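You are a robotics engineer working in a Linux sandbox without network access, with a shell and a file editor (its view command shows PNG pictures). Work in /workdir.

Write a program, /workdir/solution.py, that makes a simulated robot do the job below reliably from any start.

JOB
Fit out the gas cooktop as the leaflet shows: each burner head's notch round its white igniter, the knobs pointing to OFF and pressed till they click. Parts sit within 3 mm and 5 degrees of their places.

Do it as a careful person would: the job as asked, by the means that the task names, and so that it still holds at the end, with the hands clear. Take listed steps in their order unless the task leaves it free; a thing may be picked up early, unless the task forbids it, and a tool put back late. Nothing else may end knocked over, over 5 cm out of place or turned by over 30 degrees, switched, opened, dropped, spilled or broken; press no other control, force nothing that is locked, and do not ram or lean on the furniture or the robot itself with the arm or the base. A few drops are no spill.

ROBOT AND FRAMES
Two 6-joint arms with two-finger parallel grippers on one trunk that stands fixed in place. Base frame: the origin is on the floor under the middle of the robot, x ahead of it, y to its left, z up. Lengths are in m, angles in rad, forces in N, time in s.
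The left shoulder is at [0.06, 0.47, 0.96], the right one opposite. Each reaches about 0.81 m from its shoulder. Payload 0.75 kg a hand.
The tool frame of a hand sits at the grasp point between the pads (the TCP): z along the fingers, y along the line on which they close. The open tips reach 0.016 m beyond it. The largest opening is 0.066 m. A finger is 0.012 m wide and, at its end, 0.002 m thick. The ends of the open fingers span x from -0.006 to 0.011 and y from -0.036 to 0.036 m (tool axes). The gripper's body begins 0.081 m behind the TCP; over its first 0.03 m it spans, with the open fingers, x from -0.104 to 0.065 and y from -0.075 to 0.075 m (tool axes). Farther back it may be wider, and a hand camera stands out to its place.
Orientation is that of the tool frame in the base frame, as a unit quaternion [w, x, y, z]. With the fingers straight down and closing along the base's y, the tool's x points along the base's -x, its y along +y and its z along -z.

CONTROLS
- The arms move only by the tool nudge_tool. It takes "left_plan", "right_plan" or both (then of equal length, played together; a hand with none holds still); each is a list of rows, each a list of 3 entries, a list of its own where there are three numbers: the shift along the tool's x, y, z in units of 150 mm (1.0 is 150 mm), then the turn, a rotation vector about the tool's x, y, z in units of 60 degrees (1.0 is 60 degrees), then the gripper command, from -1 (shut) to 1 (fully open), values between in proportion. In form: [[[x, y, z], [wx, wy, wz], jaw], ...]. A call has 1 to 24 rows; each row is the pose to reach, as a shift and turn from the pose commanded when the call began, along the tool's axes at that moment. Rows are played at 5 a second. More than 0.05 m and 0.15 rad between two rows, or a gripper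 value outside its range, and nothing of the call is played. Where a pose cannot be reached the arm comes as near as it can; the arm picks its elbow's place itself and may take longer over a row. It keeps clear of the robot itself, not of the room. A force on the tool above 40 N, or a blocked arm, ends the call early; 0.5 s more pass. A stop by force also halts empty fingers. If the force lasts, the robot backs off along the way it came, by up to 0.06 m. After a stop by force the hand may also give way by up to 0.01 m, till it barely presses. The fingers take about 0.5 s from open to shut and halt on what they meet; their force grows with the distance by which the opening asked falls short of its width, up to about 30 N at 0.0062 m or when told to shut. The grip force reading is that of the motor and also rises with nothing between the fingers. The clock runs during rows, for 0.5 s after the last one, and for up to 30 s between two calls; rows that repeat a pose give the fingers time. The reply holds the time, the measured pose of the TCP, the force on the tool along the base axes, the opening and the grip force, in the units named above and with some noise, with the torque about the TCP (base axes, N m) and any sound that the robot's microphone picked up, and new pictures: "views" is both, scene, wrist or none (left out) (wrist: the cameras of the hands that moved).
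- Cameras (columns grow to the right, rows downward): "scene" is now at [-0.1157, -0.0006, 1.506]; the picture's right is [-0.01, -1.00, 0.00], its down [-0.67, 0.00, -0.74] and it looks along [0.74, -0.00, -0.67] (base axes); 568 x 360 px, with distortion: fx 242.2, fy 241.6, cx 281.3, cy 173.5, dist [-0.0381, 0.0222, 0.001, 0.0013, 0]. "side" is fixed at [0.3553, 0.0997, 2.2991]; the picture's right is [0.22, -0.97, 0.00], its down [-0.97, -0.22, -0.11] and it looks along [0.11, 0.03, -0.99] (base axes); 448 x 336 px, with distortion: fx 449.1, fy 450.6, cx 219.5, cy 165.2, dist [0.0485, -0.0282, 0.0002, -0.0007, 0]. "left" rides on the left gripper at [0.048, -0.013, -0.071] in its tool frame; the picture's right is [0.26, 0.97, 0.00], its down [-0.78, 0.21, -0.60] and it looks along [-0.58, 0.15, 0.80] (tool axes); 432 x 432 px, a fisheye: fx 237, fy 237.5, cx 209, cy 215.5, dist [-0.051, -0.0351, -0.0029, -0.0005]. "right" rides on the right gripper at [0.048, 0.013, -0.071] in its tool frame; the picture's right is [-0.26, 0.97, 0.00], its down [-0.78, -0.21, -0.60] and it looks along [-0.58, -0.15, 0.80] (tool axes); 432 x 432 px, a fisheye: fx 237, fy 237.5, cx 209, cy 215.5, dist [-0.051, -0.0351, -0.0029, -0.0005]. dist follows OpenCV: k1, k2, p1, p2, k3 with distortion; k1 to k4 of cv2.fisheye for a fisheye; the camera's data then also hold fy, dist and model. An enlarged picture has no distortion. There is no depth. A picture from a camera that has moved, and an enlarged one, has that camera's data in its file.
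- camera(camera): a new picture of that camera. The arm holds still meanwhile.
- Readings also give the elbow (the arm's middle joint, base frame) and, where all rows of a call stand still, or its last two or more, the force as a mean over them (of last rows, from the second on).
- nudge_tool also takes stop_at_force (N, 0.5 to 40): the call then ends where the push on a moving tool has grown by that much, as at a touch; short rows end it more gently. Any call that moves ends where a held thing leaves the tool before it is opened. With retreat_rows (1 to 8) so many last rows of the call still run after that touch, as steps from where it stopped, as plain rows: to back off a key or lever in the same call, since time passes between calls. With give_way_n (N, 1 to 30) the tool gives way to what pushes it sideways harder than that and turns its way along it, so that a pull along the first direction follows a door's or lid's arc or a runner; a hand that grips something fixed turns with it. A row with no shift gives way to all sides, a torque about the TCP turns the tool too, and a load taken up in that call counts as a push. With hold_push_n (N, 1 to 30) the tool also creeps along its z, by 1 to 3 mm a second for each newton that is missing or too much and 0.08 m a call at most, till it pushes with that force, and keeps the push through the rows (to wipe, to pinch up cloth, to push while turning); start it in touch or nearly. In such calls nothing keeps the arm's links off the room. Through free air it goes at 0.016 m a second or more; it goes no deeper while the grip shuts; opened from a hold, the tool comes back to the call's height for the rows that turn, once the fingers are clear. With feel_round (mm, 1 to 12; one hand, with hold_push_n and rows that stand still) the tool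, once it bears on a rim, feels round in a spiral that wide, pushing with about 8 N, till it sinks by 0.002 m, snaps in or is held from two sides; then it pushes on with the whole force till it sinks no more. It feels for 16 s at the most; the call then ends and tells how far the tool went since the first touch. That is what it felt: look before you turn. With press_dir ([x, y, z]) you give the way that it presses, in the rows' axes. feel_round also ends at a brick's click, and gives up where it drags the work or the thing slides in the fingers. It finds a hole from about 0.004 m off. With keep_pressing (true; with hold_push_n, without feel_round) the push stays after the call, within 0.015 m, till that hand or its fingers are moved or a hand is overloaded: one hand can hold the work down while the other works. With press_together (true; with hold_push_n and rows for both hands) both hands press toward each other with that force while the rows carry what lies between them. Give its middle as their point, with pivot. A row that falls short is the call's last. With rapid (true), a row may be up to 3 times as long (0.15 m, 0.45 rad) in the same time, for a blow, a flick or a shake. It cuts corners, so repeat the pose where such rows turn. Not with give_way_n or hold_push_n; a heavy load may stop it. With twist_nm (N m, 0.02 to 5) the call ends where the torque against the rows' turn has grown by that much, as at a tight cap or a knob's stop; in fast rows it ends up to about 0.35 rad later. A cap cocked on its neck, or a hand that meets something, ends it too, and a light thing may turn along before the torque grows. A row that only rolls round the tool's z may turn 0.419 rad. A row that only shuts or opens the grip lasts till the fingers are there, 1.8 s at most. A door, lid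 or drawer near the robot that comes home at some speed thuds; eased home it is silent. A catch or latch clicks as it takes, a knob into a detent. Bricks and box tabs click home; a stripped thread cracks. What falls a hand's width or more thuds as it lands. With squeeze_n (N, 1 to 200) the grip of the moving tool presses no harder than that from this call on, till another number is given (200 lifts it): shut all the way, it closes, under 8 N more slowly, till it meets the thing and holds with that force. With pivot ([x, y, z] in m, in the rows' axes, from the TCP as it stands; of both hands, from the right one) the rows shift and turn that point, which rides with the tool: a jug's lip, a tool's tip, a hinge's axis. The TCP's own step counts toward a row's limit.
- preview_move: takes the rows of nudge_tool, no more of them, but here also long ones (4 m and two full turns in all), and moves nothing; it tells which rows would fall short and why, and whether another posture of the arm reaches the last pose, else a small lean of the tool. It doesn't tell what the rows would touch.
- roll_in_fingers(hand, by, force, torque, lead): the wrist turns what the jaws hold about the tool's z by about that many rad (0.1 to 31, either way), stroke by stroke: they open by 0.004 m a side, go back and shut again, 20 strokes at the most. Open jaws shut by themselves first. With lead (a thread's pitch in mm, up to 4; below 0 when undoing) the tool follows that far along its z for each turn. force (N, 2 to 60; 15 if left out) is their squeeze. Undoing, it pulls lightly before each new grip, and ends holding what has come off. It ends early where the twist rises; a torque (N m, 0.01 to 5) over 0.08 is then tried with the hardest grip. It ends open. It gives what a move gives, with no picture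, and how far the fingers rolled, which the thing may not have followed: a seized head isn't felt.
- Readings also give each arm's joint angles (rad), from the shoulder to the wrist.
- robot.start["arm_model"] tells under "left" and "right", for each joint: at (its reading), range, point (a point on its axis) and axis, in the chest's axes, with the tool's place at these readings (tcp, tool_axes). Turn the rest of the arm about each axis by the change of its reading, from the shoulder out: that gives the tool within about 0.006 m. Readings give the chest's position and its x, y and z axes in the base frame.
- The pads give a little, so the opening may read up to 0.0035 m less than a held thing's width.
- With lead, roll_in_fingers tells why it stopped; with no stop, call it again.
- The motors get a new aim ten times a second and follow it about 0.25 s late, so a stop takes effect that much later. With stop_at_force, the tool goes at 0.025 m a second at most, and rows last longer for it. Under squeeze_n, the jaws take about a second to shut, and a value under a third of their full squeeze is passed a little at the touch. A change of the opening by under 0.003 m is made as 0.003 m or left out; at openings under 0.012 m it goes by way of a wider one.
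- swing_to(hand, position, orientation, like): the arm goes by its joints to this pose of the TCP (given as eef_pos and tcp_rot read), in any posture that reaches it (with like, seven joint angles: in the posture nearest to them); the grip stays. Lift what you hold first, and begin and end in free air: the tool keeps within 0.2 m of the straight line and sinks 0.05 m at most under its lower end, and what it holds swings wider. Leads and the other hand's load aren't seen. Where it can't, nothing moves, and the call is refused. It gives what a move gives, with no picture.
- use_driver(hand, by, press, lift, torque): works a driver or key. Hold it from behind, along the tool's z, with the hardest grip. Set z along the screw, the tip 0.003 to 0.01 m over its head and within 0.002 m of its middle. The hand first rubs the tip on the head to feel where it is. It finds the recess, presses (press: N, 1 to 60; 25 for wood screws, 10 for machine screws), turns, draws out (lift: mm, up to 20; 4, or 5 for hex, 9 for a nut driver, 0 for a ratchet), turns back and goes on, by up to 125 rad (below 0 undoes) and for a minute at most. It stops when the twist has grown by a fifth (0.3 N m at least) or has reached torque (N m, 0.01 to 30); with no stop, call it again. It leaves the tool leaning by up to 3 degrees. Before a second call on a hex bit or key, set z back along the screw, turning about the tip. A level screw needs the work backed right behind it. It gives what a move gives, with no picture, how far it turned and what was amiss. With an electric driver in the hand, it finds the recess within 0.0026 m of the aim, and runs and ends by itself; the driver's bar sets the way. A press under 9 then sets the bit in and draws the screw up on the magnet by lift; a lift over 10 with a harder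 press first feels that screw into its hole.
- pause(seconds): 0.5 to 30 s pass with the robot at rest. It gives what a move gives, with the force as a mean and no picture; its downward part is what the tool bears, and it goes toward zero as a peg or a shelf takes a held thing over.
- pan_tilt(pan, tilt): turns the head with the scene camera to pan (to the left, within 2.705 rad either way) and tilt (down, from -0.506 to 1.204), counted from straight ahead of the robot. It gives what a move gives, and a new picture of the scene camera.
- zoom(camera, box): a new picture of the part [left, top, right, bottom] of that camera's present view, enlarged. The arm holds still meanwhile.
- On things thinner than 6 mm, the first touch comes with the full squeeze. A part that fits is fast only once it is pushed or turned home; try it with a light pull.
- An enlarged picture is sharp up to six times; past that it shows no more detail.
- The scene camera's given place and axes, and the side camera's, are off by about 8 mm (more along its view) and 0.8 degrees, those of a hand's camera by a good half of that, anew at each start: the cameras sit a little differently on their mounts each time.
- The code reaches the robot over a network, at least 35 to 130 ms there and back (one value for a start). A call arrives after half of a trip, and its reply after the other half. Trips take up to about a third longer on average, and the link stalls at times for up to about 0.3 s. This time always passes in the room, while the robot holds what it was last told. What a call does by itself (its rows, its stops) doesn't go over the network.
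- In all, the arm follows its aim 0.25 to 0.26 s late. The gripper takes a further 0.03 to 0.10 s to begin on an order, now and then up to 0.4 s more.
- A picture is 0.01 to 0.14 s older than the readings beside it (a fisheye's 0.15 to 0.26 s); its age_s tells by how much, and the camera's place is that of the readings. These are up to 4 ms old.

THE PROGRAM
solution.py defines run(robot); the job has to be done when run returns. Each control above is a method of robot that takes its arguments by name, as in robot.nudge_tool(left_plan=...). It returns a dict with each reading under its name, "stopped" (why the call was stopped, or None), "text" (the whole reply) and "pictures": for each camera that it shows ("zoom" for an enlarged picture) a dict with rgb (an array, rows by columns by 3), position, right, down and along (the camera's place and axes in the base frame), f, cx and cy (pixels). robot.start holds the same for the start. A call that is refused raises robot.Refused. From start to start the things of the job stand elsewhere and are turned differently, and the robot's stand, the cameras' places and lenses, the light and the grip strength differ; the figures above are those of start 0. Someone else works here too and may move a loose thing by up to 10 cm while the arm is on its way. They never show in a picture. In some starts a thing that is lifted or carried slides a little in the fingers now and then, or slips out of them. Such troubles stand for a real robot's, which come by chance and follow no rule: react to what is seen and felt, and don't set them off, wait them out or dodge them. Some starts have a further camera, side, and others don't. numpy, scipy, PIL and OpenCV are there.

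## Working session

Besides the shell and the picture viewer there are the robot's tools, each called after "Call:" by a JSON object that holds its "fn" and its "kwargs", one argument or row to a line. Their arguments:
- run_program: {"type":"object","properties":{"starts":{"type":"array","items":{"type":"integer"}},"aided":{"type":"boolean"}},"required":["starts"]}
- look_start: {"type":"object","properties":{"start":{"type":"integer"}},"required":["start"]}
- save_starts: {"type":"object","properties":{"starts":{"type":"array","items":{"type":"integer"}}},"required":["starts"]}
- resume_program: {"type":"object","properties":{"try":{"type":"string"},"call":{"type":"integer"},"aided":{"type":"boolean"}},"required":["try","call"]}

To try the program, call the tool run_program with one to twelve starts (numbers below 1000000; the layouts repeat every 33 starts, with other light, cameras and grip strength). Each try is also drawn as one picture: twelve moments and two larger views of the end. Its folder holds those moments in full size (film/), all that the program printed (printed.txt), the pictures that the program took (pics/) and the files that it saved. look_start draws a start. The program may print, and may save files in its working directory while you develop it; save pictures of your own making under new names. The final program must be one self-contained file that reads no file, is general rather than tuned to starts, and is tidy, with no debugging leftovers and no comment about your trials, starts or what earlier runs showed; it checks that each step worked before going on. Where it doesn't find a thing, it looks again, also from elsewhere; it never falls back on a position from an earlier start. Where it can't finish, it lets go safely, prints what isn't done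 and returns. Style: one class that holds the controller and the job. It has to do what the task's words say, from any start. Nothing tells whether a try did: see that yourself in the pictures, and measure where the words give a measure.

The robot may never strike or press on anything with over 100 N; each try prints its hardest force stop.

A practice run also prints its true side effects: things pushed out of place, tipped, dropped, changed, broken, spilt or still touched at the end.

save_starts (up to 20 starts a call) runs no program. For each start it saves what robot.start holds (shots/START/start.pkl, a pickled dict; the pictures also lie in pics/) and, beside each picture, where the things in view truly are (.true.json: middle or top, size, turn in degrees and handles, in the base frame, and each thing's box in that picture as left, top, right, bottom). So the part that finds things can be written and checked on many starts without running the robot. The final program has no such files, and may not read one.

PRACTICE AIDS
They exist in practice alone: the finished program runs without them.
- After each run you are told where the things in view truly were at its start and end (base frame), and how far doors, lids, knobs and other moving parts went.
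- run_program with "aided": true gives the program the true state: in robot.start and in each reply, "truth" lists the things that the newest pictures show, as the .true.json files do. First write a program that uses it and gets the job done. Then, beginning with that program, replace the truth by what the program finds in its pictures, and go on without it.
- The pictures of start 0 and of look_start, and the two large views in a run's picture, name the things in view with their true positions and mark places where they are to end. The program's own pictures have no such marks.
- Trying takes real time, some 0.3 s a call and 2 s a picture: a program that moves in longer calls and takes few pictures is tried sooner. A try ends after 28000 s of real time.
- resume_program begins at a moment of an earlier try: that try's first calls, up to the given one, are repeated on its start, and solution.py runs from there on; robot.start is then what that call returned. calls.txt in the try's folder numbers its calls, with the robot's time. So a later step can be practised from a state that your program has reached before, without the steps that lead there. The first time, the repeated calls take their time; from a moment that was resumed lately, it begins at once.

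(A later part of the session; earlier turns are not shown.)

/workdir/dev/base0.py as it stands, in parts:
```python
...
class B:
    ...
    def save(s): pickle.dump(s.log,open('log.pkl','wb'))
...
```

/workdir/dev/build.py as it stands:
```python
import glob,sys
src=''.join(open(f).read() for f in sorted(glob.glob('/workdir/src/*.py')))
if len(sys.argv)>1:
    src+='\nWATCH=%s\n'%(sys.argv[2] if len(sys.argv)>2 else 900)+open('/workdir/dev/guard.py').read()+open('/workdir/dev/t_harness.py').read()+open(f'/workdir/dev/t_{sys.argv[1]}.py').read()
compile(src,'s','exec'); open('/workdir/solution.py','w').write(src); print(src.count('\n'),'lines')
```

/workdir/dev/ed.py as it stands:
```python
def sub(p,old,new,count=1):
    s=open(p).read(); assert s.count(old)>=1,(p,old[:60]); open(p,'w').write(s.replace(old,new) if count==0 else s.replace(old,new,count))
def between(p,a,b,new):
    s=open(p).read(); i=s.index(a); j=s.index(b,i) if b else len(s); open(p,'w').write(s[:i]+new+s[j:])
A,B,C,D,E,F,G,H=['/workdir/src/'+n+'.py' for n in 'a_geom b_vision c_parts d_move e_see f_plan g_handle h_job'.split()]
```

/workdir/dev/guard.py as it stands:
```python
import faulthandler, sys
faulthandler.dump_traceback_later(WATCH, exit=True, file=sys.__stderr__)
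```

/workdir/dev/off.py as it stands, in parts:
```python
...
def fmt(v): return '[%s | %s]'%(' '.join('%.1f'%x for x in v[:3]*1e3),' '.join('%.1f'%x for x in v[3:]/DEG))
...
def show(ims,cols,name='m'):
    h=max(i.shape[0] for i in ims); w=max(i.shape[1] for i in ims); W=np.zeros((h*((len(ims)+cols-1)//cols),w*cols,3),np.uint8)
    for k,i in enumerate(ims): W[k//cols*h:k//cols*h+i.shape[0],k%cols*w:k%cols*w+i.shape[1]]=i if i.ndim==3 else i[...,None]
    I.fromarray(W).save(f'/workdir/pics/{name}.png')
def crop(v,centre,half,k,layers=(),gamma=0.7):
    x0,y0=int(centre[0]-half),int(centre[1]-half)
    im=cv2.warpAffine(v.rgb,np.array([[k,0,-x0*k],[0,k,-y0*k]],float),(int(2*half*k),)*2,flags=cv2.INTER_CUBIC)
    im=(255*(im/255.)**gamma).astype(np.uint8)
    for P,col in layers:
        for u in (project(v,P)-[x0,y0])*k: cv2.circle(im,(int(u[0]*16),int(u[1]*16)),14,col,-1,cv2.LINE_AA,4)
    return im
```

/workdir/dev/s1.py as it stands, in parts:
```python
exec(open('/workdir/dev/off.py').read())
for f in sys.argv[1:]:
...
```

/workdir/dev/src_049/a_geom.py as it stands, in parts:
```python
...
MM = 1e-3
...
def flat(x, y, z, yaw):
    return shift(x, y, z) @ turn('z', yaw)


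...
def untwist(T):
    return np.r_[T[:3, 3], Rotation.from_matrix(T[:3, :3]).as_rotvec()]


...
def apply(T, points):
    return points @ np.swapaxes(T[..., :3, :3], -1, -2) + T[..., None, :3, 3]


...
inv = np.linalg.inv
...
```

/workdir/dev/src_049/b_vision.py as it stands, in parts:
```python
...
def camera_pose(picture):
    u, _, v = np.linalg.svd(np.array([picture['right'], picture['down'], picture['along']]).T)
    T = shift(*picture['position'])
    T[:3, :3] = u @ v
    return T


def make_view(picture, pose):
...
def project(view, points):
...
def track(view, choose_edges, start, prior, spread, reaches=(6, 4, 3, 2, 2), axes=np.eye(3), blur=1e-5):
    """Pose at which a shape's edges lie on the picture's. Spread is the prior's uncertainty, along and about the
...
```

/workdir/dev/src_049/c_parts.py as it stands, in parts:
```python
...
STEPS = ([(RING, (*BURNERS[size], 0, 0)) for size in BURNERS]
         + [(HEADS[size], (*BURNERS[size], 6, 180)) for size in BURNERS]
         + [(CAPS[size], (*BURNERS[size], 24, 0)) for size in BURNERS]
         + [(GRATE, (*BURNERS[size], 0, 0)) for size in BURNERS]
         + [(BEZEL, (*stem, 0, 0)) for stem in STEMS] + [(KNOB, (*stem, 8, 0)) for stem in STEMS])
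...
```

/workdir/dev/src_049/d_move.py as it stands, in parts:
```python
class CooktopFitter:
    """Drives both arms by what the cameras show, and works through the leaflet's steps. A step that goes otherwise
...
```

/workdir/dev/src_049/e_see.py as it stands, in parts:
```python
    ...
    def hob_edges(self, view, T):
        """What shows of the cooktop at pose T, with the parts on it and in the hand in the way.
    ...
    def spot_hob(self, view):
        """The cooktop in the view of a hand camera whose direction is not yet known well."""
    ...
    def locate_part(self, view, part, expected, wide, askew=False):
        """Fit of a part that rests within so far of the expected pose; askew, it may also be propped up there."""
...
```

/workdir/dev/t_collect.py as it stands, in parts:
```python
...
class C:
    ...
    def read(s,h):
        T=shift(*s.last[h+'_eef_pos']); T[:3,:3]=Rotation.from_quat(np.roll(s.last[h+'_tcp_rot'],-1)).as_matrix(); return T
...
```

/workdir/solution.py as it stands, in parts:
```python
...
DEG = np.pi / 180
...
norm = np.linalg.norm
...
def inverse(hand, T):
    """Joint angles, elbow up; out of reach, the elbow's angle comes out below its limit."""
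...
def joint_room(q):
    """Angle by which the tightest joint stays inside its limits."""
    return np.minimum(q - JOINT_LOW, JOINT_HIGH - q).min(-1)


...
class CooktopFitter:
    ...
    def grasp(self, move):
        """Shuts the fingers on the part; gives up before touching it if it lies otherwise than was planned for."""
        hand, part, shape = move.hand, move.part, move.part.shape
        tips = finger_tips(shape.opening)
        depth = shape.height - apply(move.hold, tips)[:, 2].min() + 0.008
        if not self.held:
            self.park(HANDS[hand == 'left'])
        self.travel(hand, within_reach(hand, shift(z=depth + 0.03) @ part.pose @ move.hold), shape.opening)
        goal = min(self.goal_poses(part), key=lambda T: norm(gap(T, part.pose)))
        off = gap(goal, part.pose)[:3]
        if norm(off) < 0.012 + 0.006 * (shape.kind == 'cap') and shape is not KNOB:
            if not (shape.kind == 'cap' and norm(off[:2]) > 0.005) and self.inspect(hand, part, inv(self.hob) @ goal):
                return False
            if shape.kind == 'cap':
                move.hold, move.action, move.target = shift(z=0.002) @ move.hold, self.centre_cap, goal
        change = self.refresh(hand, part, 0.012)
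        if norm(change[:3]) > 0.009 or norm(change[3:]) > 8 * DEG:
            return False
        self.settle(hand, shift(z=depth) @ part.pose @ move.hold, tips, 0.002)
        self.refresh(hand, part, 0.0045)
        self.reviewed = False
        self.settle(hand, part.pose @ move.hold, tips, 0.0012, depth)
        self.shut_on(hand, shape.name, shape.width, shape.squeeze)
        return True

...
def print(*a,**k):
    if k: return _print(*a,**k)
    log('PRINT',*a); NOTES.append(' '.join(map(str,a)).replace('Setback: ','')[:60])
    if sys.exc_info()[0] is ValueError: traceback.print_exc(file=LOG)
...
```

```bash
cd /workdir; python3 - <<'EOF'
exec(open('/workdir/dev/ed.py').read())
sub(G,"""        if norm(change[:3]) > 0.009 or norm(change[3:]) > 8 * DEG:
""","""        if norm(change[:3]) > 0.009 or norm(change[3:]) > 8 * DEG or joint_room(inverse(hand, part.pose @ move.hold)) < -0.1:
""".replace("        if norm(change[:3]) > 0.009 or norm(change[3:]) > 8 * DEG or joint_room(inverse(hand, part.pose @ move.hold)) < -0.1:\n",
"""        room = joint_room(inverse(hand, part.pose @ move.hold))
        if norm(change[:3]) > 0.009 or norm(change[3:]) > 8 * DEG or room < -0.1:
"""))
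EOF
python3 dev/build.py; awk 'length>120{print FILENAME": "FNR}' solution.py; diff dev/solution_049.py solution.py; python3 -c "
import random
r=random.SystemRandom(); out=[]
while len(out)<10:
    n=r.randrange(1000,999999)
    if all(n%33!=m%33 for m in out): out.append(n)
print(out,[n%33 for n in out])"
```

```text
1788 lines
1344,1345c1344,1346
<         if norm(gap(goal, part.pose)[:3]) < 0.012 and shape is not KNOB:
<             if self.inspect(hand, part, inv(self.hob) @ goal):
---
>         off = gap(goal, part.pose)[:3]
>         if norm(off) < 0.012 + 0.006 * (shape.kind == 'cap') and shape is not KNOB:
>             if not (shape.kind == 'cap' and norm(off[:2]) > 0.005) and self.inspect(hand, part, inv(self.hob) @ goal):
1347c1348,1349
<             move.hold = shift(z=0.002 * (shape.kind == 'cap')) @ move.hold
---
>             if shape.kind == 'cap':
>                 move.hold, move.action, move.target = shift(z=0.002) @ move.hold, self.centre_cap, goal
1349c1351,1352
<         if norm(change[:3]) > 0.009 or norm(change[3:]) > 8 * DEG:
---
>         room = joint_room(inverse(hand, part.pose @ move.hold))
>         if norm(change[:3]) > 0.009 or norm(change[3:]) > 8 * DEG or room < -0.1:
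1509a1513,1520
>     def centre_cap(self, move):
>         """Slides a cap on its head to the middle, where it drops in; lifted, it might bring the head along."""
>         hand, part = move.hand, move.part
>         self.glide(hand, gap(move.target, part.pose)[:3] * [1, 1, 0], 0.001)
>         self.relax(hand)
>         self.release(hand, part.shape.opening)
>         self.inspect(hand, part, inv(self.hob) @ move.target)
> 
1567c1578
<         A head has some play, and its cap goes where the head is."""
---
>         A head has some play, and its cap goes where the head is; a cap far off its middle can only lie on top."""
1575a1587,1589
>         if part.shape.kind == 'cap' and norm(error[:2]) > 0.005:
>             ray = (view.pose - fit.pose)[:3, 3]
>             fit.pose = flat(*fit.pose[:3, 3] + ray * (part.shape.depth - error[2]) / ray[2], yaw_of(fit.pose))
1598a1613
>         """Makes a move. A review is due before the grates cover the caps, and at the end."""
1607c1622,1623
<             self.reviewed = self.next_part() is not None
---
>             coming = self.next_part()
>             self.reviewed = coming is not None and not (move.part.shape.kind == 'cap' and coming.shape is GRATE)
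[636517, 938251, 670899, 251649, 29329, 403213, 975665, 332993, 695839, 311294] [13, 28, 9, 24, 25, 19, 20, 23, 1, 5]
```

Call:
{"fn": "run_program", "kwargs": {
  "starts": [636517,938251,670899,251649,29329,403213,975665,332993,695839,311294]
}}

```text
start 636517: the program ran to its end; ended at 806 s after 496 calls; force stops 0; side effects: none; picture: runs/053_start636517/film.png
truly, at the start (base frame, m): gas cooktop middle [0.566, 0.153, 0.777], turned -90.0 degrees; drip ring middle [0.41, 0.517, 0.747], turned -64.0 degrees; large burner head middle [0.36, -0.036, 0.752], turned 5.0 degrees; large burner cap middle [0.375, 0.272, 0.747], turned -90.0 degrees; burner grate middle [0.741, 0.528, 0.765], turned 148.0 degrees; knob bezel middle [0.359, 0.342, 0.744], turned -179.0 degrees; drip ring middle [0.403, -0.236, 0.747], turned -92.0 degrees; small burner head middle [0.552, 0.525, 0.752], turned -157.0 degrees; small burner cap middle [0.523, -0.16, 0.747], turned -80.0 degrees; burner grate middle [0.704, -0.187, 0.765], turned 177.0 degrees; knob bezel middle [0.528, -0.343, 0.744], turned 15.0 degrees; control knob middle [0.36, 0.162, 0.752], turned -150.0 degrees; control knob middle [0.394, 0.069, 0.752], turned 97.0 degrees
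truly, at the end (base frame, m): gas cooktop middle [0.542, 0.167, 0.777], turned -96.0 degrees; drip ring middle [0.583, 0.282, 0.793], turned -59.0 degrees; large burner head middle [0.582, 0.282, 0.804], turned -97.0 degrees; large burner cap middle [0.582, 0.282, 0.817], turned 39.0 degrees; burner grate middle [0.583, 0.281, 0.811], turned -6.0 degrees; knob bezel middle [0.448, 0.222, 0.79], turned -170.0 degrees; drip ring middle [0.559, 0.047, 0.793], turned -174.0 degrees; small burner head middle [0.559, 0.047, 0.804], turned -96.0 degrees; small burner cap middle [0.56, 0.047, 0.817], turned -131.0 degrees; burner grate middle [0.558, 0.048, 0.811], turned -6.0 degrees; knob bezel middle [0.439, 0.132, 0.79], turned 46.0 degrees; control knob middle [0.438, 0.133, 0.807], turned -96.0 degrees; control knob middle [0.447, 0.222, 0.807], turned -95.0 degrees
Setback: stopped in row 7 (left hand): the held thing left the tool; the commanded pose is now the measured one
The cooktop is fitted out.

start 938251: the program ran to its end; ended at 628 s after 388 calls; force stops 0; side effects: none; picture: runs/053_start938251/film.png
truly, at the start (base frame, m): gas cooktop middle [0.49, 0.27, 0.777], turned 90.0 degrees; drip ring middle [0.311, 0.763, 0.747], turned 166.0 degrees; large burner head middle [0.258, 0.142, 0.752], turned 176.0 degrees; large burner cap middle [0.294, 0.376, 0.747], turned -92.0 degrees; burner grate middle [0.497, 0.624, 0.765], turned -94.0 degrees; knob bezel middle [0.314, 0.643, 0.744], turned -166.0 degrees; drip ring middle [0.364, -0.2, 0.747], turned 46.0 degrees; small burner head middle [0.252, 0.496, 0.752], turned 39.0 degrees; small burner cap middle [0.462, -0.031, 0.747], turned 48.0 degrees; burner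 grate middle [0.634, -0.085, 0.765], turned 95.0 degrees; knob bezel middle [0.266, 0.007, 0.744], turned -119.0 degrees; control knob middle [0.249, 0.303, 0.752], turned 161.0 degrees; control knob middle [0.272, 0.214, 0.752], turned -149.0 degrees; leaflet middle [0.765, 0.265, 0.873], turned -94.0 degrees
truly, at the end (base frame, m): gas cooktop middle [0.49, 0.27, 0.777], turned 90.0 degrees; drip ring middle [0.461, 0.386, 0.793], turned 121.0 degrees; large burner head middle [0.463, 0.151, 0.804], turned 91.0 degrees; large burner cap middle [0.462, 0.151, 0.817], turned 13.0 degrees; burner grate middle [0.46, 0.388, 0.811], turned -90.0 degrees; knob bezel middle [0.59, 0.316, 0.79], turned 15.0 degrees; drip ring middle [0.464, 0.152, 0.793], turned -29.0 degrees; small burner head middle [0.461, 0.388, 0.804], turned 91.0 degrees; small burner cap middle [0.461, 0.388, 0.817], turned -9.0 degrees; burner grate middle [0.463, 0.151, 0.811], turned -179.0 degrees; knob bezel middle [0.59, 0.225, 0.79], turned 31.0 degrees; control knob middle [0.59, 0.316, 0.807], turned 91.0 degrees; control knob middle [0.59, 0.226, 0.807], turned 91.0 degrees
Setback: stopped in row 4 (left hand): the held thing left the tool; the commanded pose is now the measured one
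The cooktop is fitted out.

start 670899: the program ran to its end; ended at 584 s after 361 calls; force stops 0; side effects: none; picture: runs/053_start670899/film.png
truly, at the start (base frame, m): gas cooktop middle [0.533, 0.256, 0.777], turned -93.0 degrees; drip ring middle [0.428, 0.687, 0.747], turned 156.0 degrees; large burner head middle [0.339, 0.016, 0.752], turned 0.0 degrees; large burner cap middle [0.333, 0.316, 0.747], turned 172.0 degrees; burner grate middle [0.628, 0.648, 0.765], turned -5.0 degrees; knob bezel middle [0.286, 0.543, 0.744], turned 50.0 degrees; drip ring middle [0.353, -0.209, 0.747], turned 76.0 degrees; small burner head middle [0.33, 0.409, 0.752], turned 137.0 degrees; small burner cap middle [0.458, -0.029, 0.747], turned 106.0 degrees; burner grate middle [0.674, -0.15, 0.765], turned -175.0 degrees; knob bezel middle [0.383, -0.069, 0.744], turned -17.0 degrees; control knob middle [0.34, 0.126, 0.752], turned 10.0 degrees; control knob middle [0.298, 0.242, 0.752], turned -176.0 degrees
truly, at the end (base frame, m): gas cooktop middle [0.533, 0.256, 0.777], turned -93.0 degrees; drip ring middle [0.567, 0.373, 0.793], turned 147.0 degrees; large burner head middle [0.567, 0.372, 0.804], turned -93.0 degrees; large burner cap middle [0.567, 0.372, 0.817], turned -176.0 degrees; burner grate middle [0.567, 0.372, 0.811], turned -93.0 degrees; knob bezel middle [0.435, 0.305, 0.79], turned 30.0 degrees; drip ring middle [0.555, 0.137, 0.793], turned 57.0 degrees; small burner head middle [0.555, 0.136, 0.804], turned -93.0 degrees; small burner cap middle [0.554, 0.136, 0.817], turned 148.0 degrees; burner grate middle [0.554, 0.136, 0.811], turned -3.0 degrees; knob bezel middle [0.431, 0.216, 0.79], turned 70.0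 degrees; control knob middle [0.431, 0.216, 0.807], turned -93.0 degrees; control knob middle [0.435, 0.306, 0.807], turned -93.0 degrees
The cooktop is fitted out.

start 251649: the program ran to its end; ended at 749 s after 466 calls; force stops 0; side effects: none; picture: runs/053_start251649/film.png
truly, at the start (base frame, m): gas cooktop middle [0.57, 0.16, 0.777], turned -90.0 degrees; drip ring middle [0.44, 0.677, 0.747], turned 79.0 degrees; large burner head middle [0.367, -0.043, 0.752], turned 28.0 degrees; large burner cap middle [0.383, 0.452, 0.747], turned 101.0 degrees; burner grate middle [0.652, 0.536, 0.765], turned -25.0 degrees; knob bezel middle [0.498, 0.431, 0.744], turned 96.0 degrees; drip ring middle [0.489, -0.306, 0.747], turned -73.0 degrees; small burner head middle [0.382, 0.365, 0.752], turned 156.0 degrees; small burner cap middle [0.357, 0.067, 0.747], turned -89.0 degrees; burner grate middle [0.69, -0.184, 0.765], turned -93.0 degrees; knob bezel middle [0.548, -0.172, 0.744], turned -128.0 degrees; control knob middle [0.357, 0.257, 0.752], turned 71.0 degrees; control knob middle [0.376, 0.171, 0.752], turned -81.0 degrees
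truly, at the end (base frame, m): gas cooktop middle [0.549, 0.172, 0.777], turned -95.0 degrees; drip ring middle [0.588, 0.286, 0.793], turned 3.0 degrees; large burner head middle [0.587, 0.286, 0.804], turned -95.0 degrees; large burner cap middle [0.586, 0.286, 0.817], turned -144.0 degrees; burner grate middle [0.586, 0.286, 0.811], turned -95.0 degrees; knob bezel middle [0.454, 0.225, 0.79], turned -28.0 degrees; drip ring middle [0.568, 0.052, 0.793], turned -119.0 degrees; small burner head middle [0.566, 0.052, 0.804], turned -95.0 degrees; small burner cap middle [0.567, 0.051, 0.817], turned -153.0 degrees; burner grate middle [0.567, 0.051, 0.811], turned 85.0 degrees; knob bezel middle [0.446, 0.136, 0.79], turned -118.0 degrees; control knob middle [0.453, 0.226, 0.807], turned -96.0 degrees; control knob middle [0.445, 0.136, 0.807], turned -96.0 degrees
Setback: the small burner head is not where it was
The cooktop is fitted out.

start 29329: the program ran to its end; ended at 616 s after 313 calls; force stops 0; side effects: none; picture: runs/053_start29329/film.png
truly, at the start (base frame, m): gas cooktop middle [0.623, 0.122, 0.777], turned -93.0 degrees; drip ring middle [0.463, 0.572, 0.747], turned -107.0 degrees; large burner head middle [0.418, -0.142, 0.752], turned -7.0 degrees; large burner cap middle [0.608, 0.427, 0.747], turned -87.0 degrees; burner grate middle [0.775, 0.521, 0.765], turned 88.0 degrees; knob bezel middle [0.491, 0.445, 0.744], turned -110.0 degrees; drip ring middle [0.462, -0.318, 0.747], turned -147.0 degrees; small burner head middle [0.421, 0.286, 0.752], turned 132.0 degrees; small burner cap middle [0.412, -0.042, 0.747], turned -95.0 degrees; burner grate middle [0.674, -0.288, 0.765], turned 67.0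 degrees; knob bezel middle [0.505, -0.164, 0.744], turned 45.0 degrees; control knob middle [0.429, 0.148, 0.752], turned 153.0 degrees; control knob middle [0.414, 0.06, 0.752], turned 7.0 degrees
truly, at the end (base frame, m): gas cooktop middle [0.59, 0.142, 0.777], turned -100.0 degrees; drip ring middle [0.64, 0.252, 0.793], turned -83.0 degrees; large burner head middle [0.638, 0.253, 0.804], turned -100.0 degrees; large burner cap middle [0.608, 0.427, 0.747], turned -87.0 degrees; burner grate middle [0.775, 0.521, 0.765], turned 88.0 degrees; knob bezel middle [0.491, 0.445, 0.744], turned -110.0 degrees; drip ring middle [0.597, 0.021, 0.793], turned 162.0 degrees; small burner head middle [0.421, 0.286, 0.752], turned 132.0 degrees; small burner cap middle [0.414, 0.348, 0.747], turned 58.0 degrees; burner grate middle [0.674, -0.288, 0.765], turned 67.0 degrees; knob bezel middle [0.505, -0.164, 0.744], turned 45.0 degrees; control knob middle [0.429, 0.148, 0.752], turned 153.0 degrees; control knob middle [0.414, 0.06, 0.752], turned 7.0 degrees
Setback: the small burner head is not where it was
Setback: the small burner head is not where it was
Setback: the small burner head is not where it was
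Setback: the small burner head is not to be seen
Setback: the small burner head is not to be seen
Setback: the small burner head is not to be seen
Setback: the small burner head is not to be seen
Not fitted: small burner head, large burner cap, small burner cap, grate, grate, bezel, bezel, knob, knob

start 403213: the program ran to its end; ended at 834 s after 508 calls; force stops 0; side effects: none; picture: runs/053_start403213/film.png
truly, at the start (base frame, m): gas cooktop middle [0.603, 0.177, 0.777], turned -88.0 degrees; drip ring middle [0.351, 0.603, 0.747], turned -17.0 degrees; large burner head middle [0.357, -0.031, 0.752], turned 14.0 degrees; large burner cap middle [0.375, 0.272, 0.747], turned -90.0 degrees; burner grate middle [0.6, 0.57, 0.765], turned 146.0 degrees; knob bezel middle [0.43, 0.455, 0.744], turned -78.0 degrees; drip ring middle [0.417, -0.286, 0.747], turned -112.0 degrees; small burner head middle [0.387, 0.37, 0.752], turned 156.0 degrees; small burner cap middle [0.359, 0.046, 0.747], turned -92.0 degrees; burner grate middle [0.693, -0.248, 0.765], turned -5.0 degrees; knob bezel middle [0.354, -0.157, 0.744], turned -26.0 degrees; control knob middle [0.349, 0.202, 0.752], turned -72.0 degrees; control knob middle [0.417, 0.137, 0.752], turned -81.0 degrees
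truly, at the end (base frame, m): gas cooktop middle [0.569, 0.195, 0.777], turned -96.0 degrees; drip ring middle [0.611, 0.309, 0.793], turned 2.0 degrees; large burner head middle [0.61, 0.309, 0.804], turned -96.0 degrees; large burner cap middle [0.61, 0.309, 0.817], turned 175.0 degrees; burner grate middle [0.611, 0.309, 0.811], turned 84.0 degrees; knob bezel middle [0.475, 0.251, 0.79], turned -98.0 degrees; drip ring middle [0.586, 0.074, 0.793], turned 169.0 degrees; small burner head middle [0.585, 0.074, 0.804], turned -96.0 degrees; small burner cap middle [0.586, 0.074, 0.817], turned -7.0 degrees; burner grate middle [0.584, 0.075, 0.811], turned 174.0 degrees; knob bezel middle [0.466, 0.161, 0.79], turned 58.0 degrees; control knob middle [0.465, 0.161, 0.807], turned -95.0 degrees; control knob middle [0.475, 0.25, 0.807], turned -95.0 degrees
Setback: stopped in row 2 (left hand): the held thing left the tool; the commanded pose is now the measured one
Setback: the fingers missed the large burner head
The cooktop is fitted out.

start 975665: the program ran to its end; ended at 1049 s after 636 calls; force stops 0; side effects: none; picture: runs/053_start975665/film.png
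truly, at the start (base frame, m): gas cooktop middle [0.62, 0.11, 0.777], turned -90.0 degrees; drip ring middle [0.441, 0.52, 0.747], turned -95.0 degrees; large burner head middle [0.43, -0.096, 0.752], turned -9.0 degrees; large burner cap middle [0.581, 0.439, 0.747], turned 80.0 degrees; burner grate middle [0.724, 0.448, 0.765], turned -84.0 degrees; knob bezel middle [0.403, 0.348, 0.744], turned -78.0 degrees; drip ring middle [0.455, -0.403, 0.747], turned 102.0 degrees; small burner head middle [0.427, 0.247, 0.752], turned 142.0 degrees; small burner cap middle [0.435, 0.059, 0.747], turned 121.0 degrees; burner grate middle [0.716, -0.273, 0.765], turned 14.0 degrees; knob bezel middle [0.426, -0.173, 0.744], turned -84.0 degrees; control knob middle [0.5, 0.402, 0.752], turned 102.0 degrees; control knob middle [0.433, 0.163, 0.752], turned 2.0 degrees
truly, at the end (base frame, m): gas cooktop middle [0.608, 0.119, 0.777], turned -92.0 degrees; drip ring middle [0.641, 0.236, 0.793], turned -63.0 degrees; large burner head middle [0.64, 0.236, 0.804], turned -92.0 degrees; large burner cap middle [0.639, 0.235, 0.817], turned 63.0 degrees; burner grate middle [0.64, 0.235, 0.811], turned -92.0 degrees; knob bezel middle [0.51, 0.167, 0.79], turned -79.0 degrees; drip ring middle [0.632, 0.001, 0.793], turned -137.0 degrees; small burner head middle [0.632, 0.001, 0.804], turned -92.0 degrees; small burner cap middle [0.632, 0.001, 0.817], turned -149.0 degrees; burner grate middle [0.632, 0.001, 0.811], turned -92.0 degrees; knob bezel middle [0.506, 0.078, 0.79], turned -56.0 degrees; control knob middle [0.507, 0.077, 0.807], turned -91.0 degrees; control knob middle [0.51, 0.167, 0.807], turned -91.0 degrees
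Setback: the drip ring is not where it was
The cooktop is fitted out.

start 332993: the program ran to its end; ended at 816 s after 514 calls; force stops 0; side effects: none; picture: runs/053_start332993/film.png
truly, at the start (base frame, m): gas cooktop middle [0.57, 0.16, 0.777], turned -90.0 degrees; drip ring middle [0.511, 0.625, 0.747], turned -99.0 degrees; large burner head middle [0.477, -0.136, 0.752], turned -26.0 degrees; large burner cap middle [0.373, 0.244, 0.747], turned 160.0 degrees; burner grate middle [0.71, 0.562, 0.765], turned 25.0 degrees; knob bezel middle [0.498, 0.441, 0.744], turned 74.0 degrees; drip ring middle [0.462, -0.31, 0.747], turned -81.0 degrees; small burner head middle [0.35, 0.334, 0.752], turned -79.0 degrees; small burner cap middle [0.353, -0.035, 0.747], turned -14.0 degrees; burner grate middle [0.692, -0.223, 0.765], turned 55.0 degrees; knob bezel middle [0.366, -0.123, 0.744], turned -167.0 degrees; control knob middle [0.357, 0.042, 0.752], turned 67.0 degrees; control knob middle [0.394, 0.13, 0.752], turned 9.0 degrees
truly, at the end (base frame, m): gas cooktop middle [0.551, 0.171, 0.777], turned -95.0 degrees; drip ring middle [0.59, 0.286, 0.793], turned -162.0 degrees; large burner head middle [0.588, 0.286, 0.804], turned -95.0 degrees; large burner cap middle [0.588, 0.286, 0.817], turned -69.0 degrees; burner grate middle [0.588, 0.285, 0.811], turned -94.0 degrees; knob bezel middle [0.456, 0.224, 0.79], turned 175.0 degrees; drip ring middle [0.571, 0.051, 0.793], turned -141.0 degrees; small burner head middle [0.57, 0.051, 0.804], turned -95.0 degrees; small burner cap middle [0.571, 0.051, 0.817], turned 29.0 degrees; burner grate middle [0.569, 0.05, 0.811], turned 175.0 degrees; knob bezel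 middle [0.448, 0.134, 0.79], turned -82.0 degrees; control knob middle [0.448, 0.134, 0.807], turned -95.0 degrees; control knob middle [0.455, 0.224, 0.807], turned -94.0 degrees
Setback: the small burner head is not where it was
The cooktop is fitted out.

start 695839: the program ran to its end; ended at 838 s after 521 calls; force stops 0; side effects: none; picture: runs/053_start695839/film.png
truly, at the start (base frame, m): gas cooktop middle [0.584, 0.212, 0.777], turned -95.0 degrees; drip ring middle [0.368, 0.68, 0.747], turned 33.0 degrees; large burner head middle [0.377, 0.02, 0.752], turned 89.0 degrees; large burner cap middle [0.375, 0.322, 0.747], turned -90.0 degrees; burner grate middle [0.601, 0.572, 0.765], turned 3.0 degrees; knob bezel middle [0.459, 0.526, 0.744], turned 73.0 degrees; drip ring middle [0.493, -0.245, 0.747], turned -80.0 degrees; small burner head middle [0.36, 0.407, 0.752], turned 42.0 degrees; small burner cap middle [0.368, 0.109, 0.747], turned -16.0 degrees; burner grate middle [0.688, -0.158, 0.765], turned 19.0 degrees; knob bezel middle [0.426, -0.115, 0.744], turned -64.0 degrees; control knob middle [0.363, 0.248, 0.752], turned -8.0 degrees; control knob middle [0.356, 0.18, 0.752], turned -29.0 degrees
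truly, at the end (base frame, m): gas cooktop middle [0.575, 0.216, 0.777], turned -97.0 degrees; drip ring middle [0.618, 0.329, 0.793], turned 24.0 degrees; large burner head middle [0.616, 0.33, 0.804], turned -96.0 degrees; large burner cap middle [0.615, 0.33, 0.817], turned 158.0 degrees; burner grate middle [0.616, 0.331, 0.811], turned -7.0 degrees; knob bezel middle [0.481, 0.272, 0.79], turned 37.0 degrees; drip ring middle [0.59, 0.095, 0.793], turned -17.0 degrees; small burner head middle [0.59, 0.096, 0.804], turned -98.0 degrees; small burner cap middle [0.59, 0.095, 0.817], turned -67.0 degrees; burner grate middle [0.59, 0.095, 0.811], turned 173.0 degrees; knob bezel middle [0.471, 0.182, 0.79], turned 37.0 degrees; control knob middle [0.481, 0.273, 0.807], turned -96.0 degrees; control knob middle [0.47, 0.183, 0.807], turned -96.0 degrees
Setback: the large burner head is not where it was
Setback: stopped in row 5 (right hand): the held thing left the tool; the commanded pose is now the measured one
Setback: stopped in row 10 (right hand): the held thing left the tool; the commanded pose is now the measured one
The cooktop is fitted out.

start 311294: the program ran to its end; ended at 987 s after 607 calls; force stops 0; side effects: none; picture: runs/053_start311294/film.png
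truly, at the start (base frame, m): gas cooktop middle [0.645, 0.111, 0.777], turned -93.0 degrees; drip ring middle [0.45, 0.546, 0.747], turned -96.0 degrees; large burner head middle [0.406, -0.096, 0.752], turned 14.0 degrees; large burner cap middle [0.436, 0.298, 0.747], turned -85.0 degrees; burner grate middle [0.662, 0.58, 0.765], turned -43.0 degrees; knob bezel middle [0.445, 0.4, 0.744], turned -121.0 degrees; drip ring middle [0.489, -0.351, 0.747], turned -30.0 degrees; small burner head middle [0.572, 0.414, 0.752], turned -85.0 degrees; small burner cap middle [0.509, -0.203, 0.747], turned -69.0 degrees; burner grate middle [0.747, -0.295, 0.765], turned -93.0 degrees; knob bezel middle [0.414, -0.191, 0.744], turned -86.0 degrees; control knob middle [0.406, 0.022, 0.752], turned 57.0 degrees; control knob middle [0.423, 0.114, 0.752], turned 95.0 degrees
truly, at the end (base frame, m): gas cooktop middle [0.641, 0.116, 0.777], turned -92.0 degrees; drip ring middle [0.672, 0.232, 0.793], turned 157.0 degrees; large burner head middle [0.672, 0.233, 0.804], turned -86.0 degrees; large burner cap middle [0.671, 0.233, 0.817], turned -165.0 degrees; burner grate middle [0.672, 0.232, 0.811], turned -92.0 degrees; knob bezel middle [0.542, 0.164, 0.79], turned -123.0 degrees; drip ring middle [0.664, -0.001, 0.793], turned 86.0 degrees; small burner head middle [0.665, -0.002, 0.804], turned -91.0 degrees; small burner cap middle [0.664, -0.002, 0.817], turned -116.0 degrees; burner grate middle [0.664, -0.002, 0.811], turned 88.0 degrees; knob bezel middle [0.539, 0.074, 0.79], turned -151.0 degrees; control knob middle [0.542, 0.164, 0.807], turned -91.0 degrees; control knob middle [0.539, 0.074, 0.807], turned -91.0 degrees
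Setback: stopped in row 6 (left hand): the held thing left the tool; the commanded pose is now the measured one
The cooktop is fitted out.
```

```bash
cd /workdir; cp solution.py dev/solution_053.py
```

```text
(no output)
```

```bash
cd /workdir; ls runs/053_start29329/pics | grep png | tr '\n' ' ' | cut -c1-1400; echo; ls runs/053_start311294/pics | grep png | tr '\n' ' ' | cut -c1-1300; timeout 60 python3 - <<'EOF'
import PIL.Image as I, PIL.ImageDraw as D, glob
fs=[f for f in sorted(glob.glob('runs/053_start29329/pics/*.png')) if 'zoom' not in f and 'scene' not in f and 'side' not in f and int(f.split('/')[-1][:3])>150][:24]
W=I.new('RGB',(300*6,300*4))
for k,f in enumerate(fs):
    im=I.open(f).convert('RGB').resize((300,300)); D.Draw(im).text((5,5),f.split('/')[-1],fill=(255,255,0)); W.paste(im,(k%6*300,k//6*300))
W.save('pics/m.png')
fs=[f for f in sorted(glob.glob('runs/053_start311294/pics/*.png')) if 'zoom' not in f and 'scene' not in f and 'side' not in f and int(f.split('/')[-1][:3])>140][:40]
W=I.new('RGB',(240*8,240*5))
for k,f in enumerate(fs):
    im=I.open(f).convert('RGB').resize((240,240)); D.Draw(im).text((5,5),f.split('/')[-1],fill=(255,255,0)); W.paste(im,(k%8*240,k//8*240))
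W.save('pics/m2.png')
EOF
```

```text
000_left.png 000_right.png 000_scene.png 000_side.png 003_scene.png 004_zoom.png 005_zoom.png 006_zoom.png 007_zoom.png 011_left.png 014_left.png 016_left.png 019_left.png 021_left.png 028_right.png 030_right.png 033_right.png 035_right.png 038_right.png 043_left.png 045_left.png 050_left.png 053_left.png 055_left.png 068_left.png 072_left.png 075_left.png 080_left.png 094_zoom.png 095_zoom.png 096_zoom.png 097_zoom.png 101_left.png 110_zoom.png 111_zoom.png 112_zoom.png 113_zoom.png 117_left.png 122_right.png 124_right.png 128_right.png 131_right.png 134_right.png 147_right.png 151_right.png 153_right.png 157_right.png 172_left.png 174_left.png 180_left.png 182_left.png 184_left.png 193_left.png 196_left.png 201_zoom.png 202_zoom.png 203_zoom.png 204_zoom.png 208_left.png 213_zoom.png 214_zoom.png 215_zoom.png 216_zoom.png 220_left.png 225_zoom.png 226_zoom.png 227_zoom.png 228_zoom.png 230_left.png 232_left.png 235_left.png 237_left.png 240_right.png 245_left.png 247_left.png 249_left.png 254_right.png 258_zoom.png 259_zoom.png 260_zoom.png 261_zoom.png 263_left.png 265_left.png 267_left.png 270_left.png 273_right.png 277_left.png 280_left.png 282_left.png 286_right.png 290_zoom.png 291_zoom.png 292_zoom.png 293_zoom.png 296_left.png 298_left.png 300_left.png 302_left.png 305_right.png 310_left.png 312_left.png 314_left.png 318_right.png 323_zoom.png 324_zoom.png 325_zoom.png

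000_left.png 000_right.png 000_scene.png 000_side.png 003_scene.png 004_zoom.png 005_zoom.png 006_zoom.png 007_zoom.png 011_left.png 014_left.png 016_left.png 019_left.png 021_left.png 028_right.png 030_right.png 033_right.png 035_right.png 038_right.png 043_left.png 045_left.png 050_left.png 054_left.png 056_left.png 067_left.png 071_zoom.png 072_zoom.png 073_zoom.png 074_zoom.png 077_left.png 079_left.png 083_left.png 097_zoom.png 098_zoom.png 099_zoom.png 100_zoom.png 104_left.png 114_zoom.png 115_zoom.png 116_zoom.png 117_zoom.png 121_left.png 126_right.png 128_right.png 132_right.png 136_right.png 138_right.png 151_right.png 153_right.png 156_right.png 161_right.png 176_left.png 178_left.png 182_left.png 185_left.png 188_left.png 196_left.png 199_left.png 201_left.png 206_left.png 209_left.png 212_left.png 220_left.png 222_left.png 231_zoom.png 232_zoom.png 233_zoom.png 234_zoom.png 237_left.png 239_left.png 242_left.png 243_left.png 247_left.png 252_left.png 254_left.png 256_left.png 265_left.png 268_left.png 270_left.png 276_left.png 279_left.png 281_left.png 291_left.png 296_right.png 299_right.png 305_right.png 307_right.png 310_right.png 318_right.png 324_left.png 326_left.png 329_left.png 331_left.png 336_left.png 339_left.png 342_left.png 352_left.png 355_left.png 357
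```

View /workdir/pics/m.png

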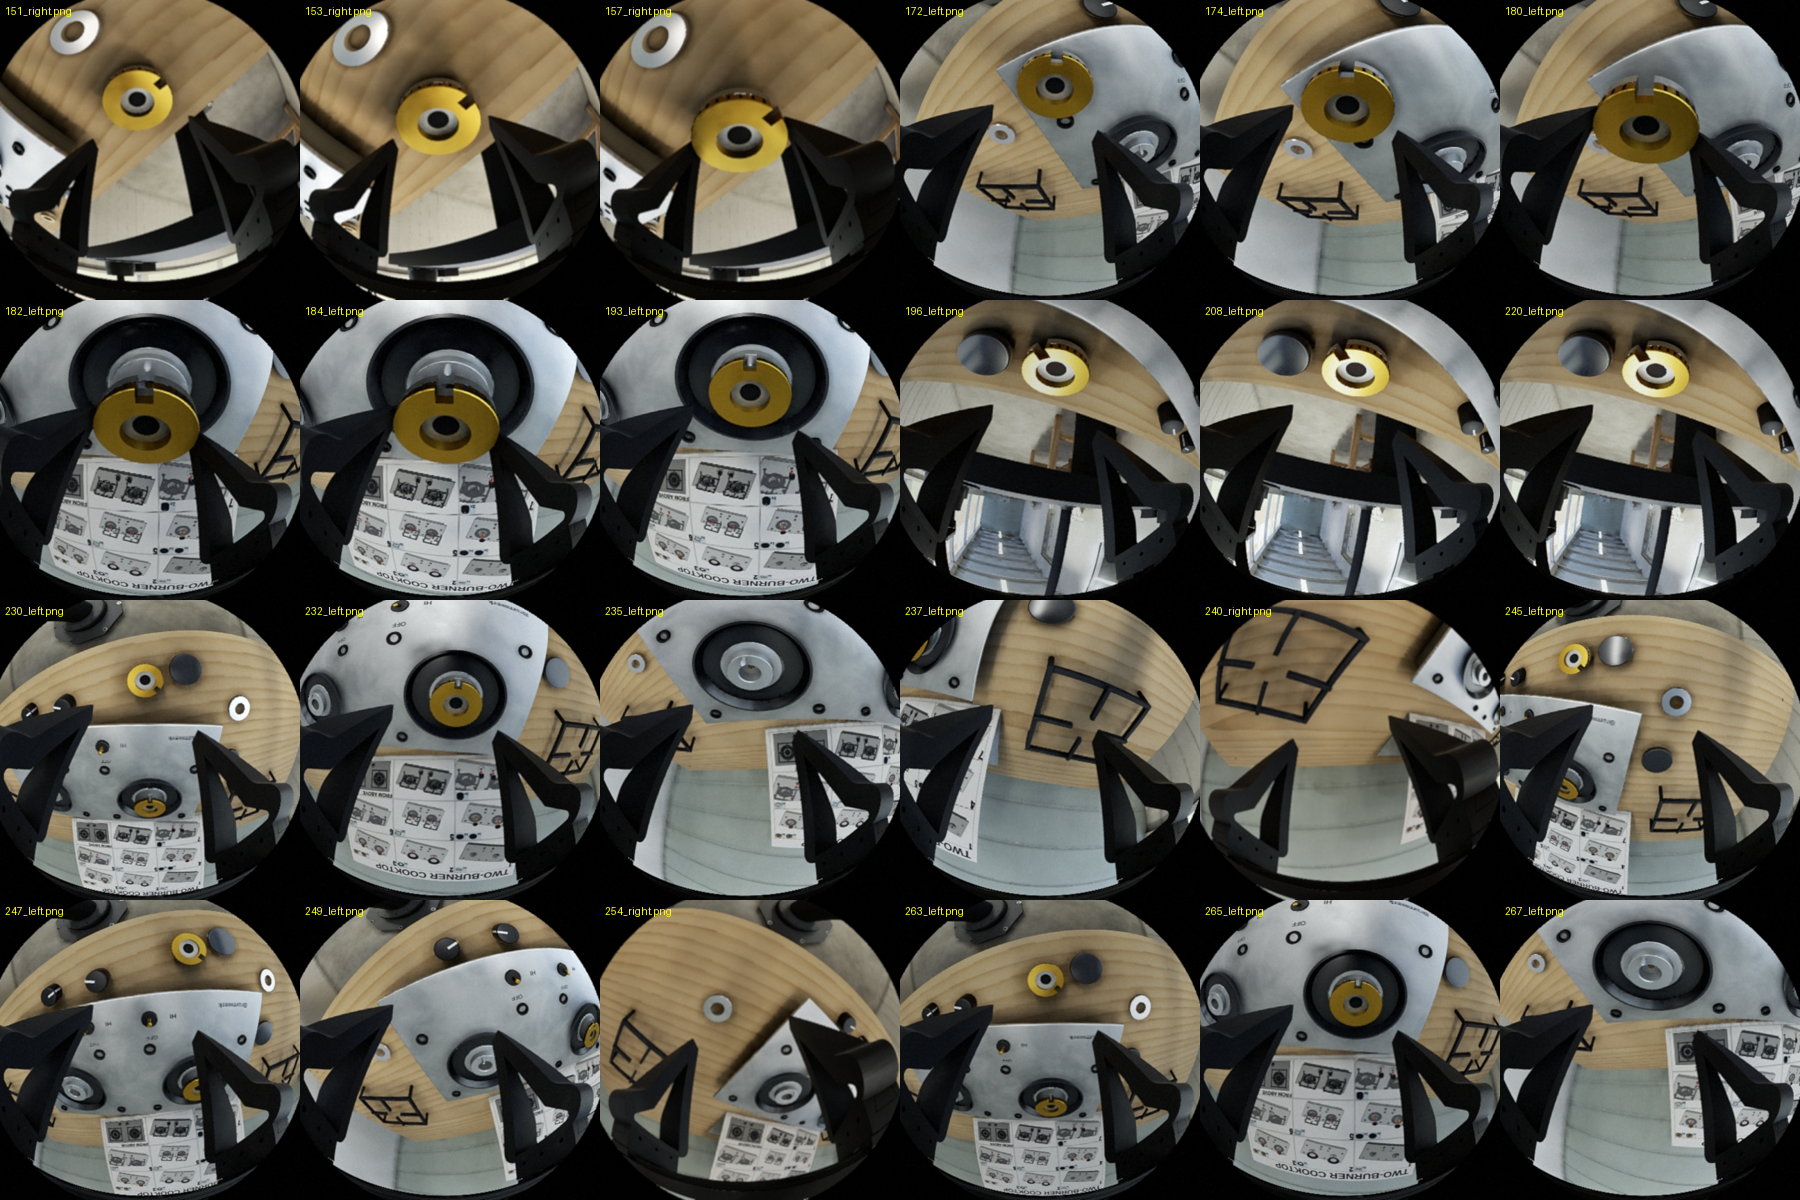

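View /workdir/pics/m2.png

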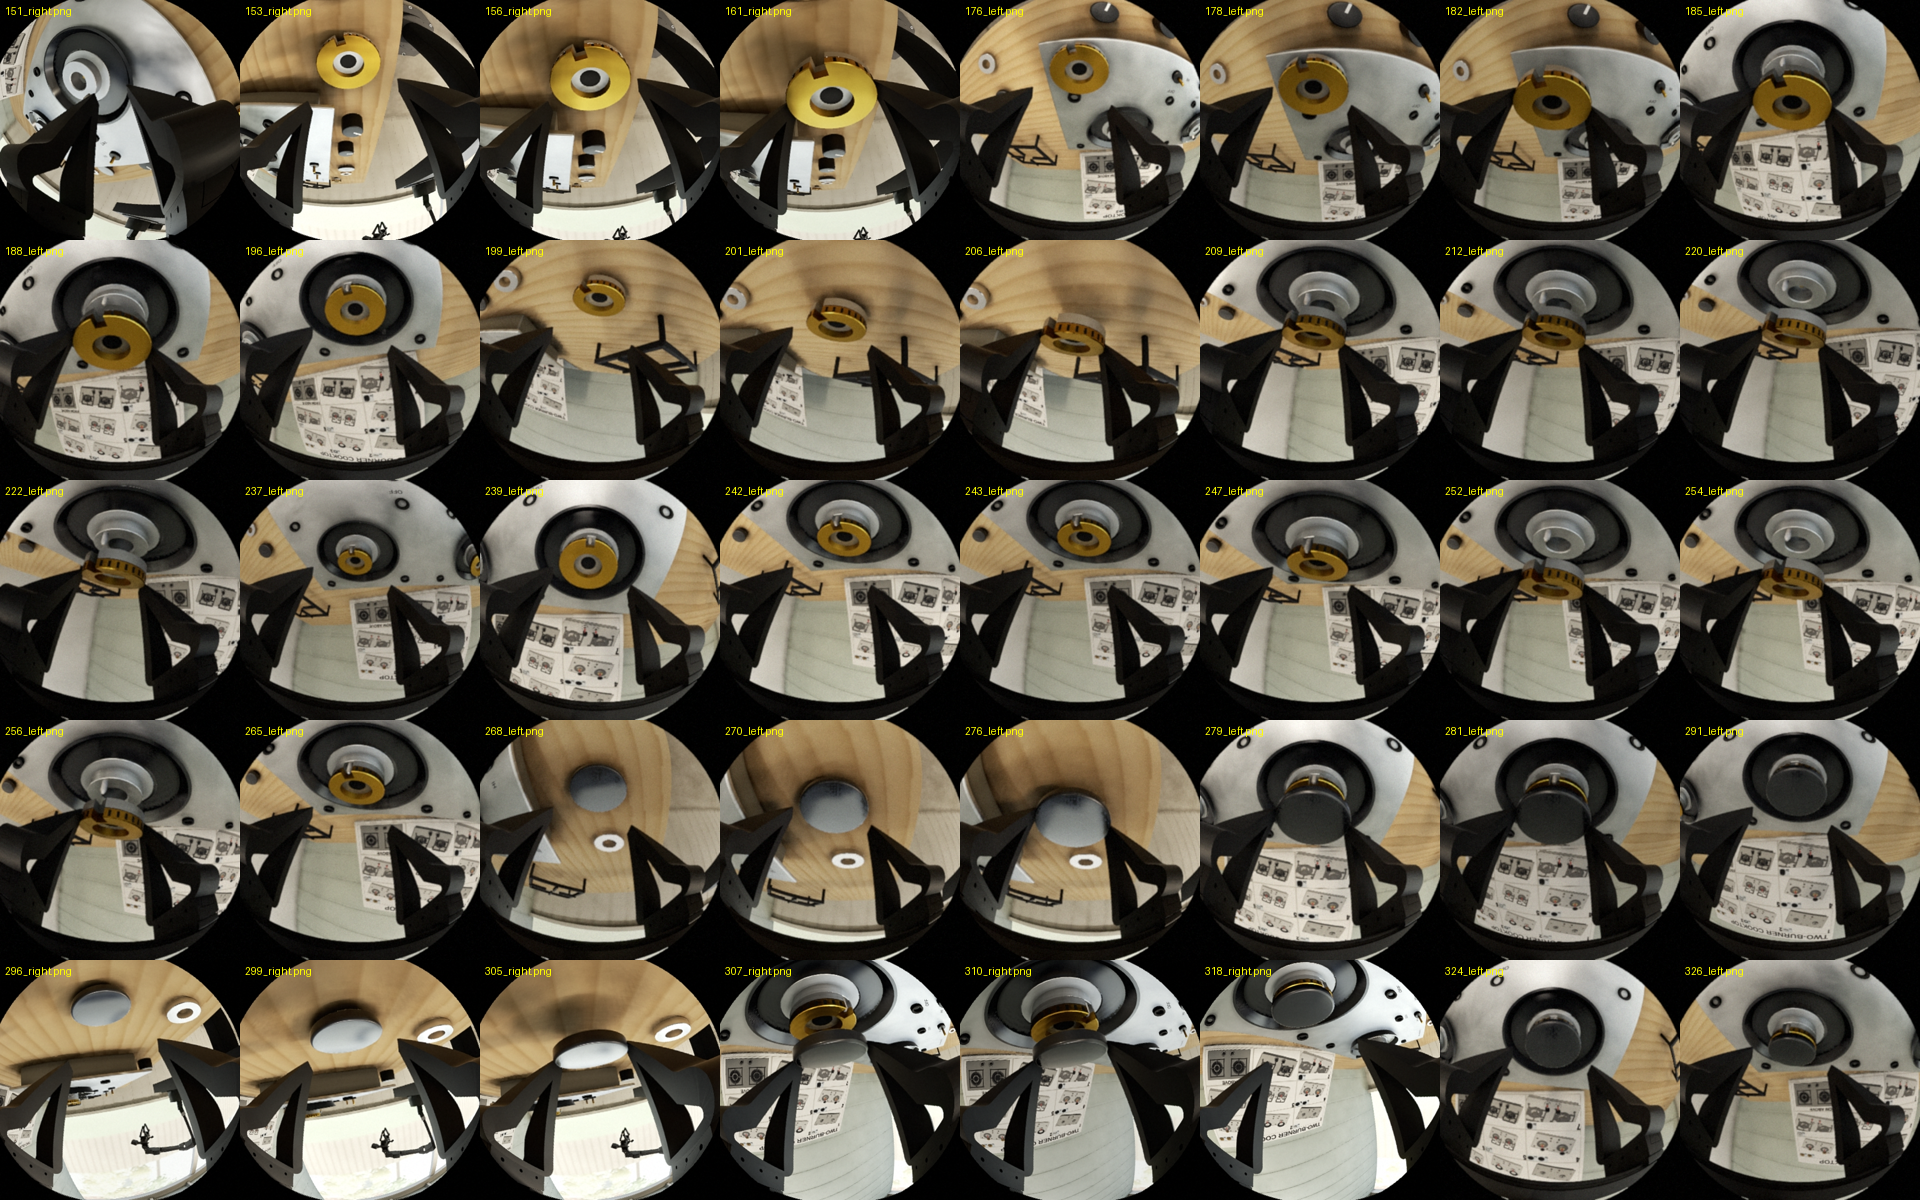

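```bash
cd /workdir; cat > /tmp/m53.py <<'EOF'
exec(open('/workdir/dev/off.py').read())
def load(r,n):
    p=json.load(open(f'/workdir/runs/053_start{r}/pics/{n}.json')); p['rgb']=np.array(I.open(f'/workdir/runs/053_start{r}/pics/{n}.png').convert('RGB')); return p
p=load(29329,'196_left'); v=make_view(p,camera_pose(p))
for a in range(0,360,45):
    x,y=int(224+37*np.cos(a*DEG)),int(103+27*np.sin(a*DEG)); print(p['rgb'][y,x],'%.2f'%v.blue[y,x],end='; ')
print()
ims=[]; names=[os.path.basename(f)[:-4] for f in sorted(glob.glob('/workdir/runs/053_start311294/pics/*left.png'))]
print(names[-45:])
for n in ['196_left','239_left','279_left','281_left','291_left','324_left']+[n for n in names if 336<int(n[:3])<365][-3:]+names[-7:]:
    p=load(311294,n)
    c=CooktopFitter.__new__(CooktopFitter); c.hob=flat(.601,.137,.786,-12.3*DEG) if n not in names[-4:] else flat(.641,.116,.786,-2*DEG); c.held=None
    c.parts=[Record(shape=shape, place=flat(x*MM,y*MM,z*MM,yaw*DEG),last=None,fitted=True) for shape,(x,y,z,yaw) in STEPS[:4]]
    for q in c.parts: q.pose=q.place
    v=make_view(p,camera_pose(p)); v.rgb=p['rgb']; part=c.parts[2]
    if n in('196_left','239_left'):
        f=c.spot_hob(v); c.hob=f.pose; f=track(v,lambda T:c.hob_edges(v,T),f.pose,f.pose,[.004]*3+[.02]*3); c.hob=f.pose
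        G=c.hob@part.place; g=c.locate_part(v,part,G,0.009,True); print(n,'%.2f'%f.support,fmt(untwist(inv(G)@g.pose)),'%.2f'%g.support)
    im=crop(v,project(v,apply(c.hob@part.place,np.array([[.026,0,.02]]))[0]),55,4); cv2.putText(im,n,(5,20),0,.7,(255,0,0),2); ims.append(im)
show(ims,4)
EOF
timeout 100 python3 /tmp/m53.py
```

```text
[201 183  80] -0.73; [198 182  81] -0.69; [214 211 159] -0.25; [214 215 198] -0.07; [211 212 180] -0.14; [181 177 145] -0.19; [213 214 168] -0.21; [208 195 100] -0.58; 
['398_left', '412_left', '414_left', '416_left', '431_left', '433_left', '467_left', '469_left', '479_left', '481_left', '483_left', '492_left', '494_left', '496_left', '500_left', '502_left', '504_left', '512_left', '537_left', '539_left', '543_left', '545_left', '547_left', '555_left', '557_left', '559_left', '564_left', '568_left', '570_left', '578_left', '580_left', '594_left', '596_left', '599_left', '605_left', '607_left', '609_left', '623_left', '625_left', '627_left', '629_left', '631_left', '648_left', '650_left', '652_left']
196_left 0.67 [0.8 -0.5 0.4 | 0.0 0.0 -0.8] 0.84
239_left 0.48 [1.2 -0.1 0.7 | -0.0 0.0 -0.9] 0.91
```

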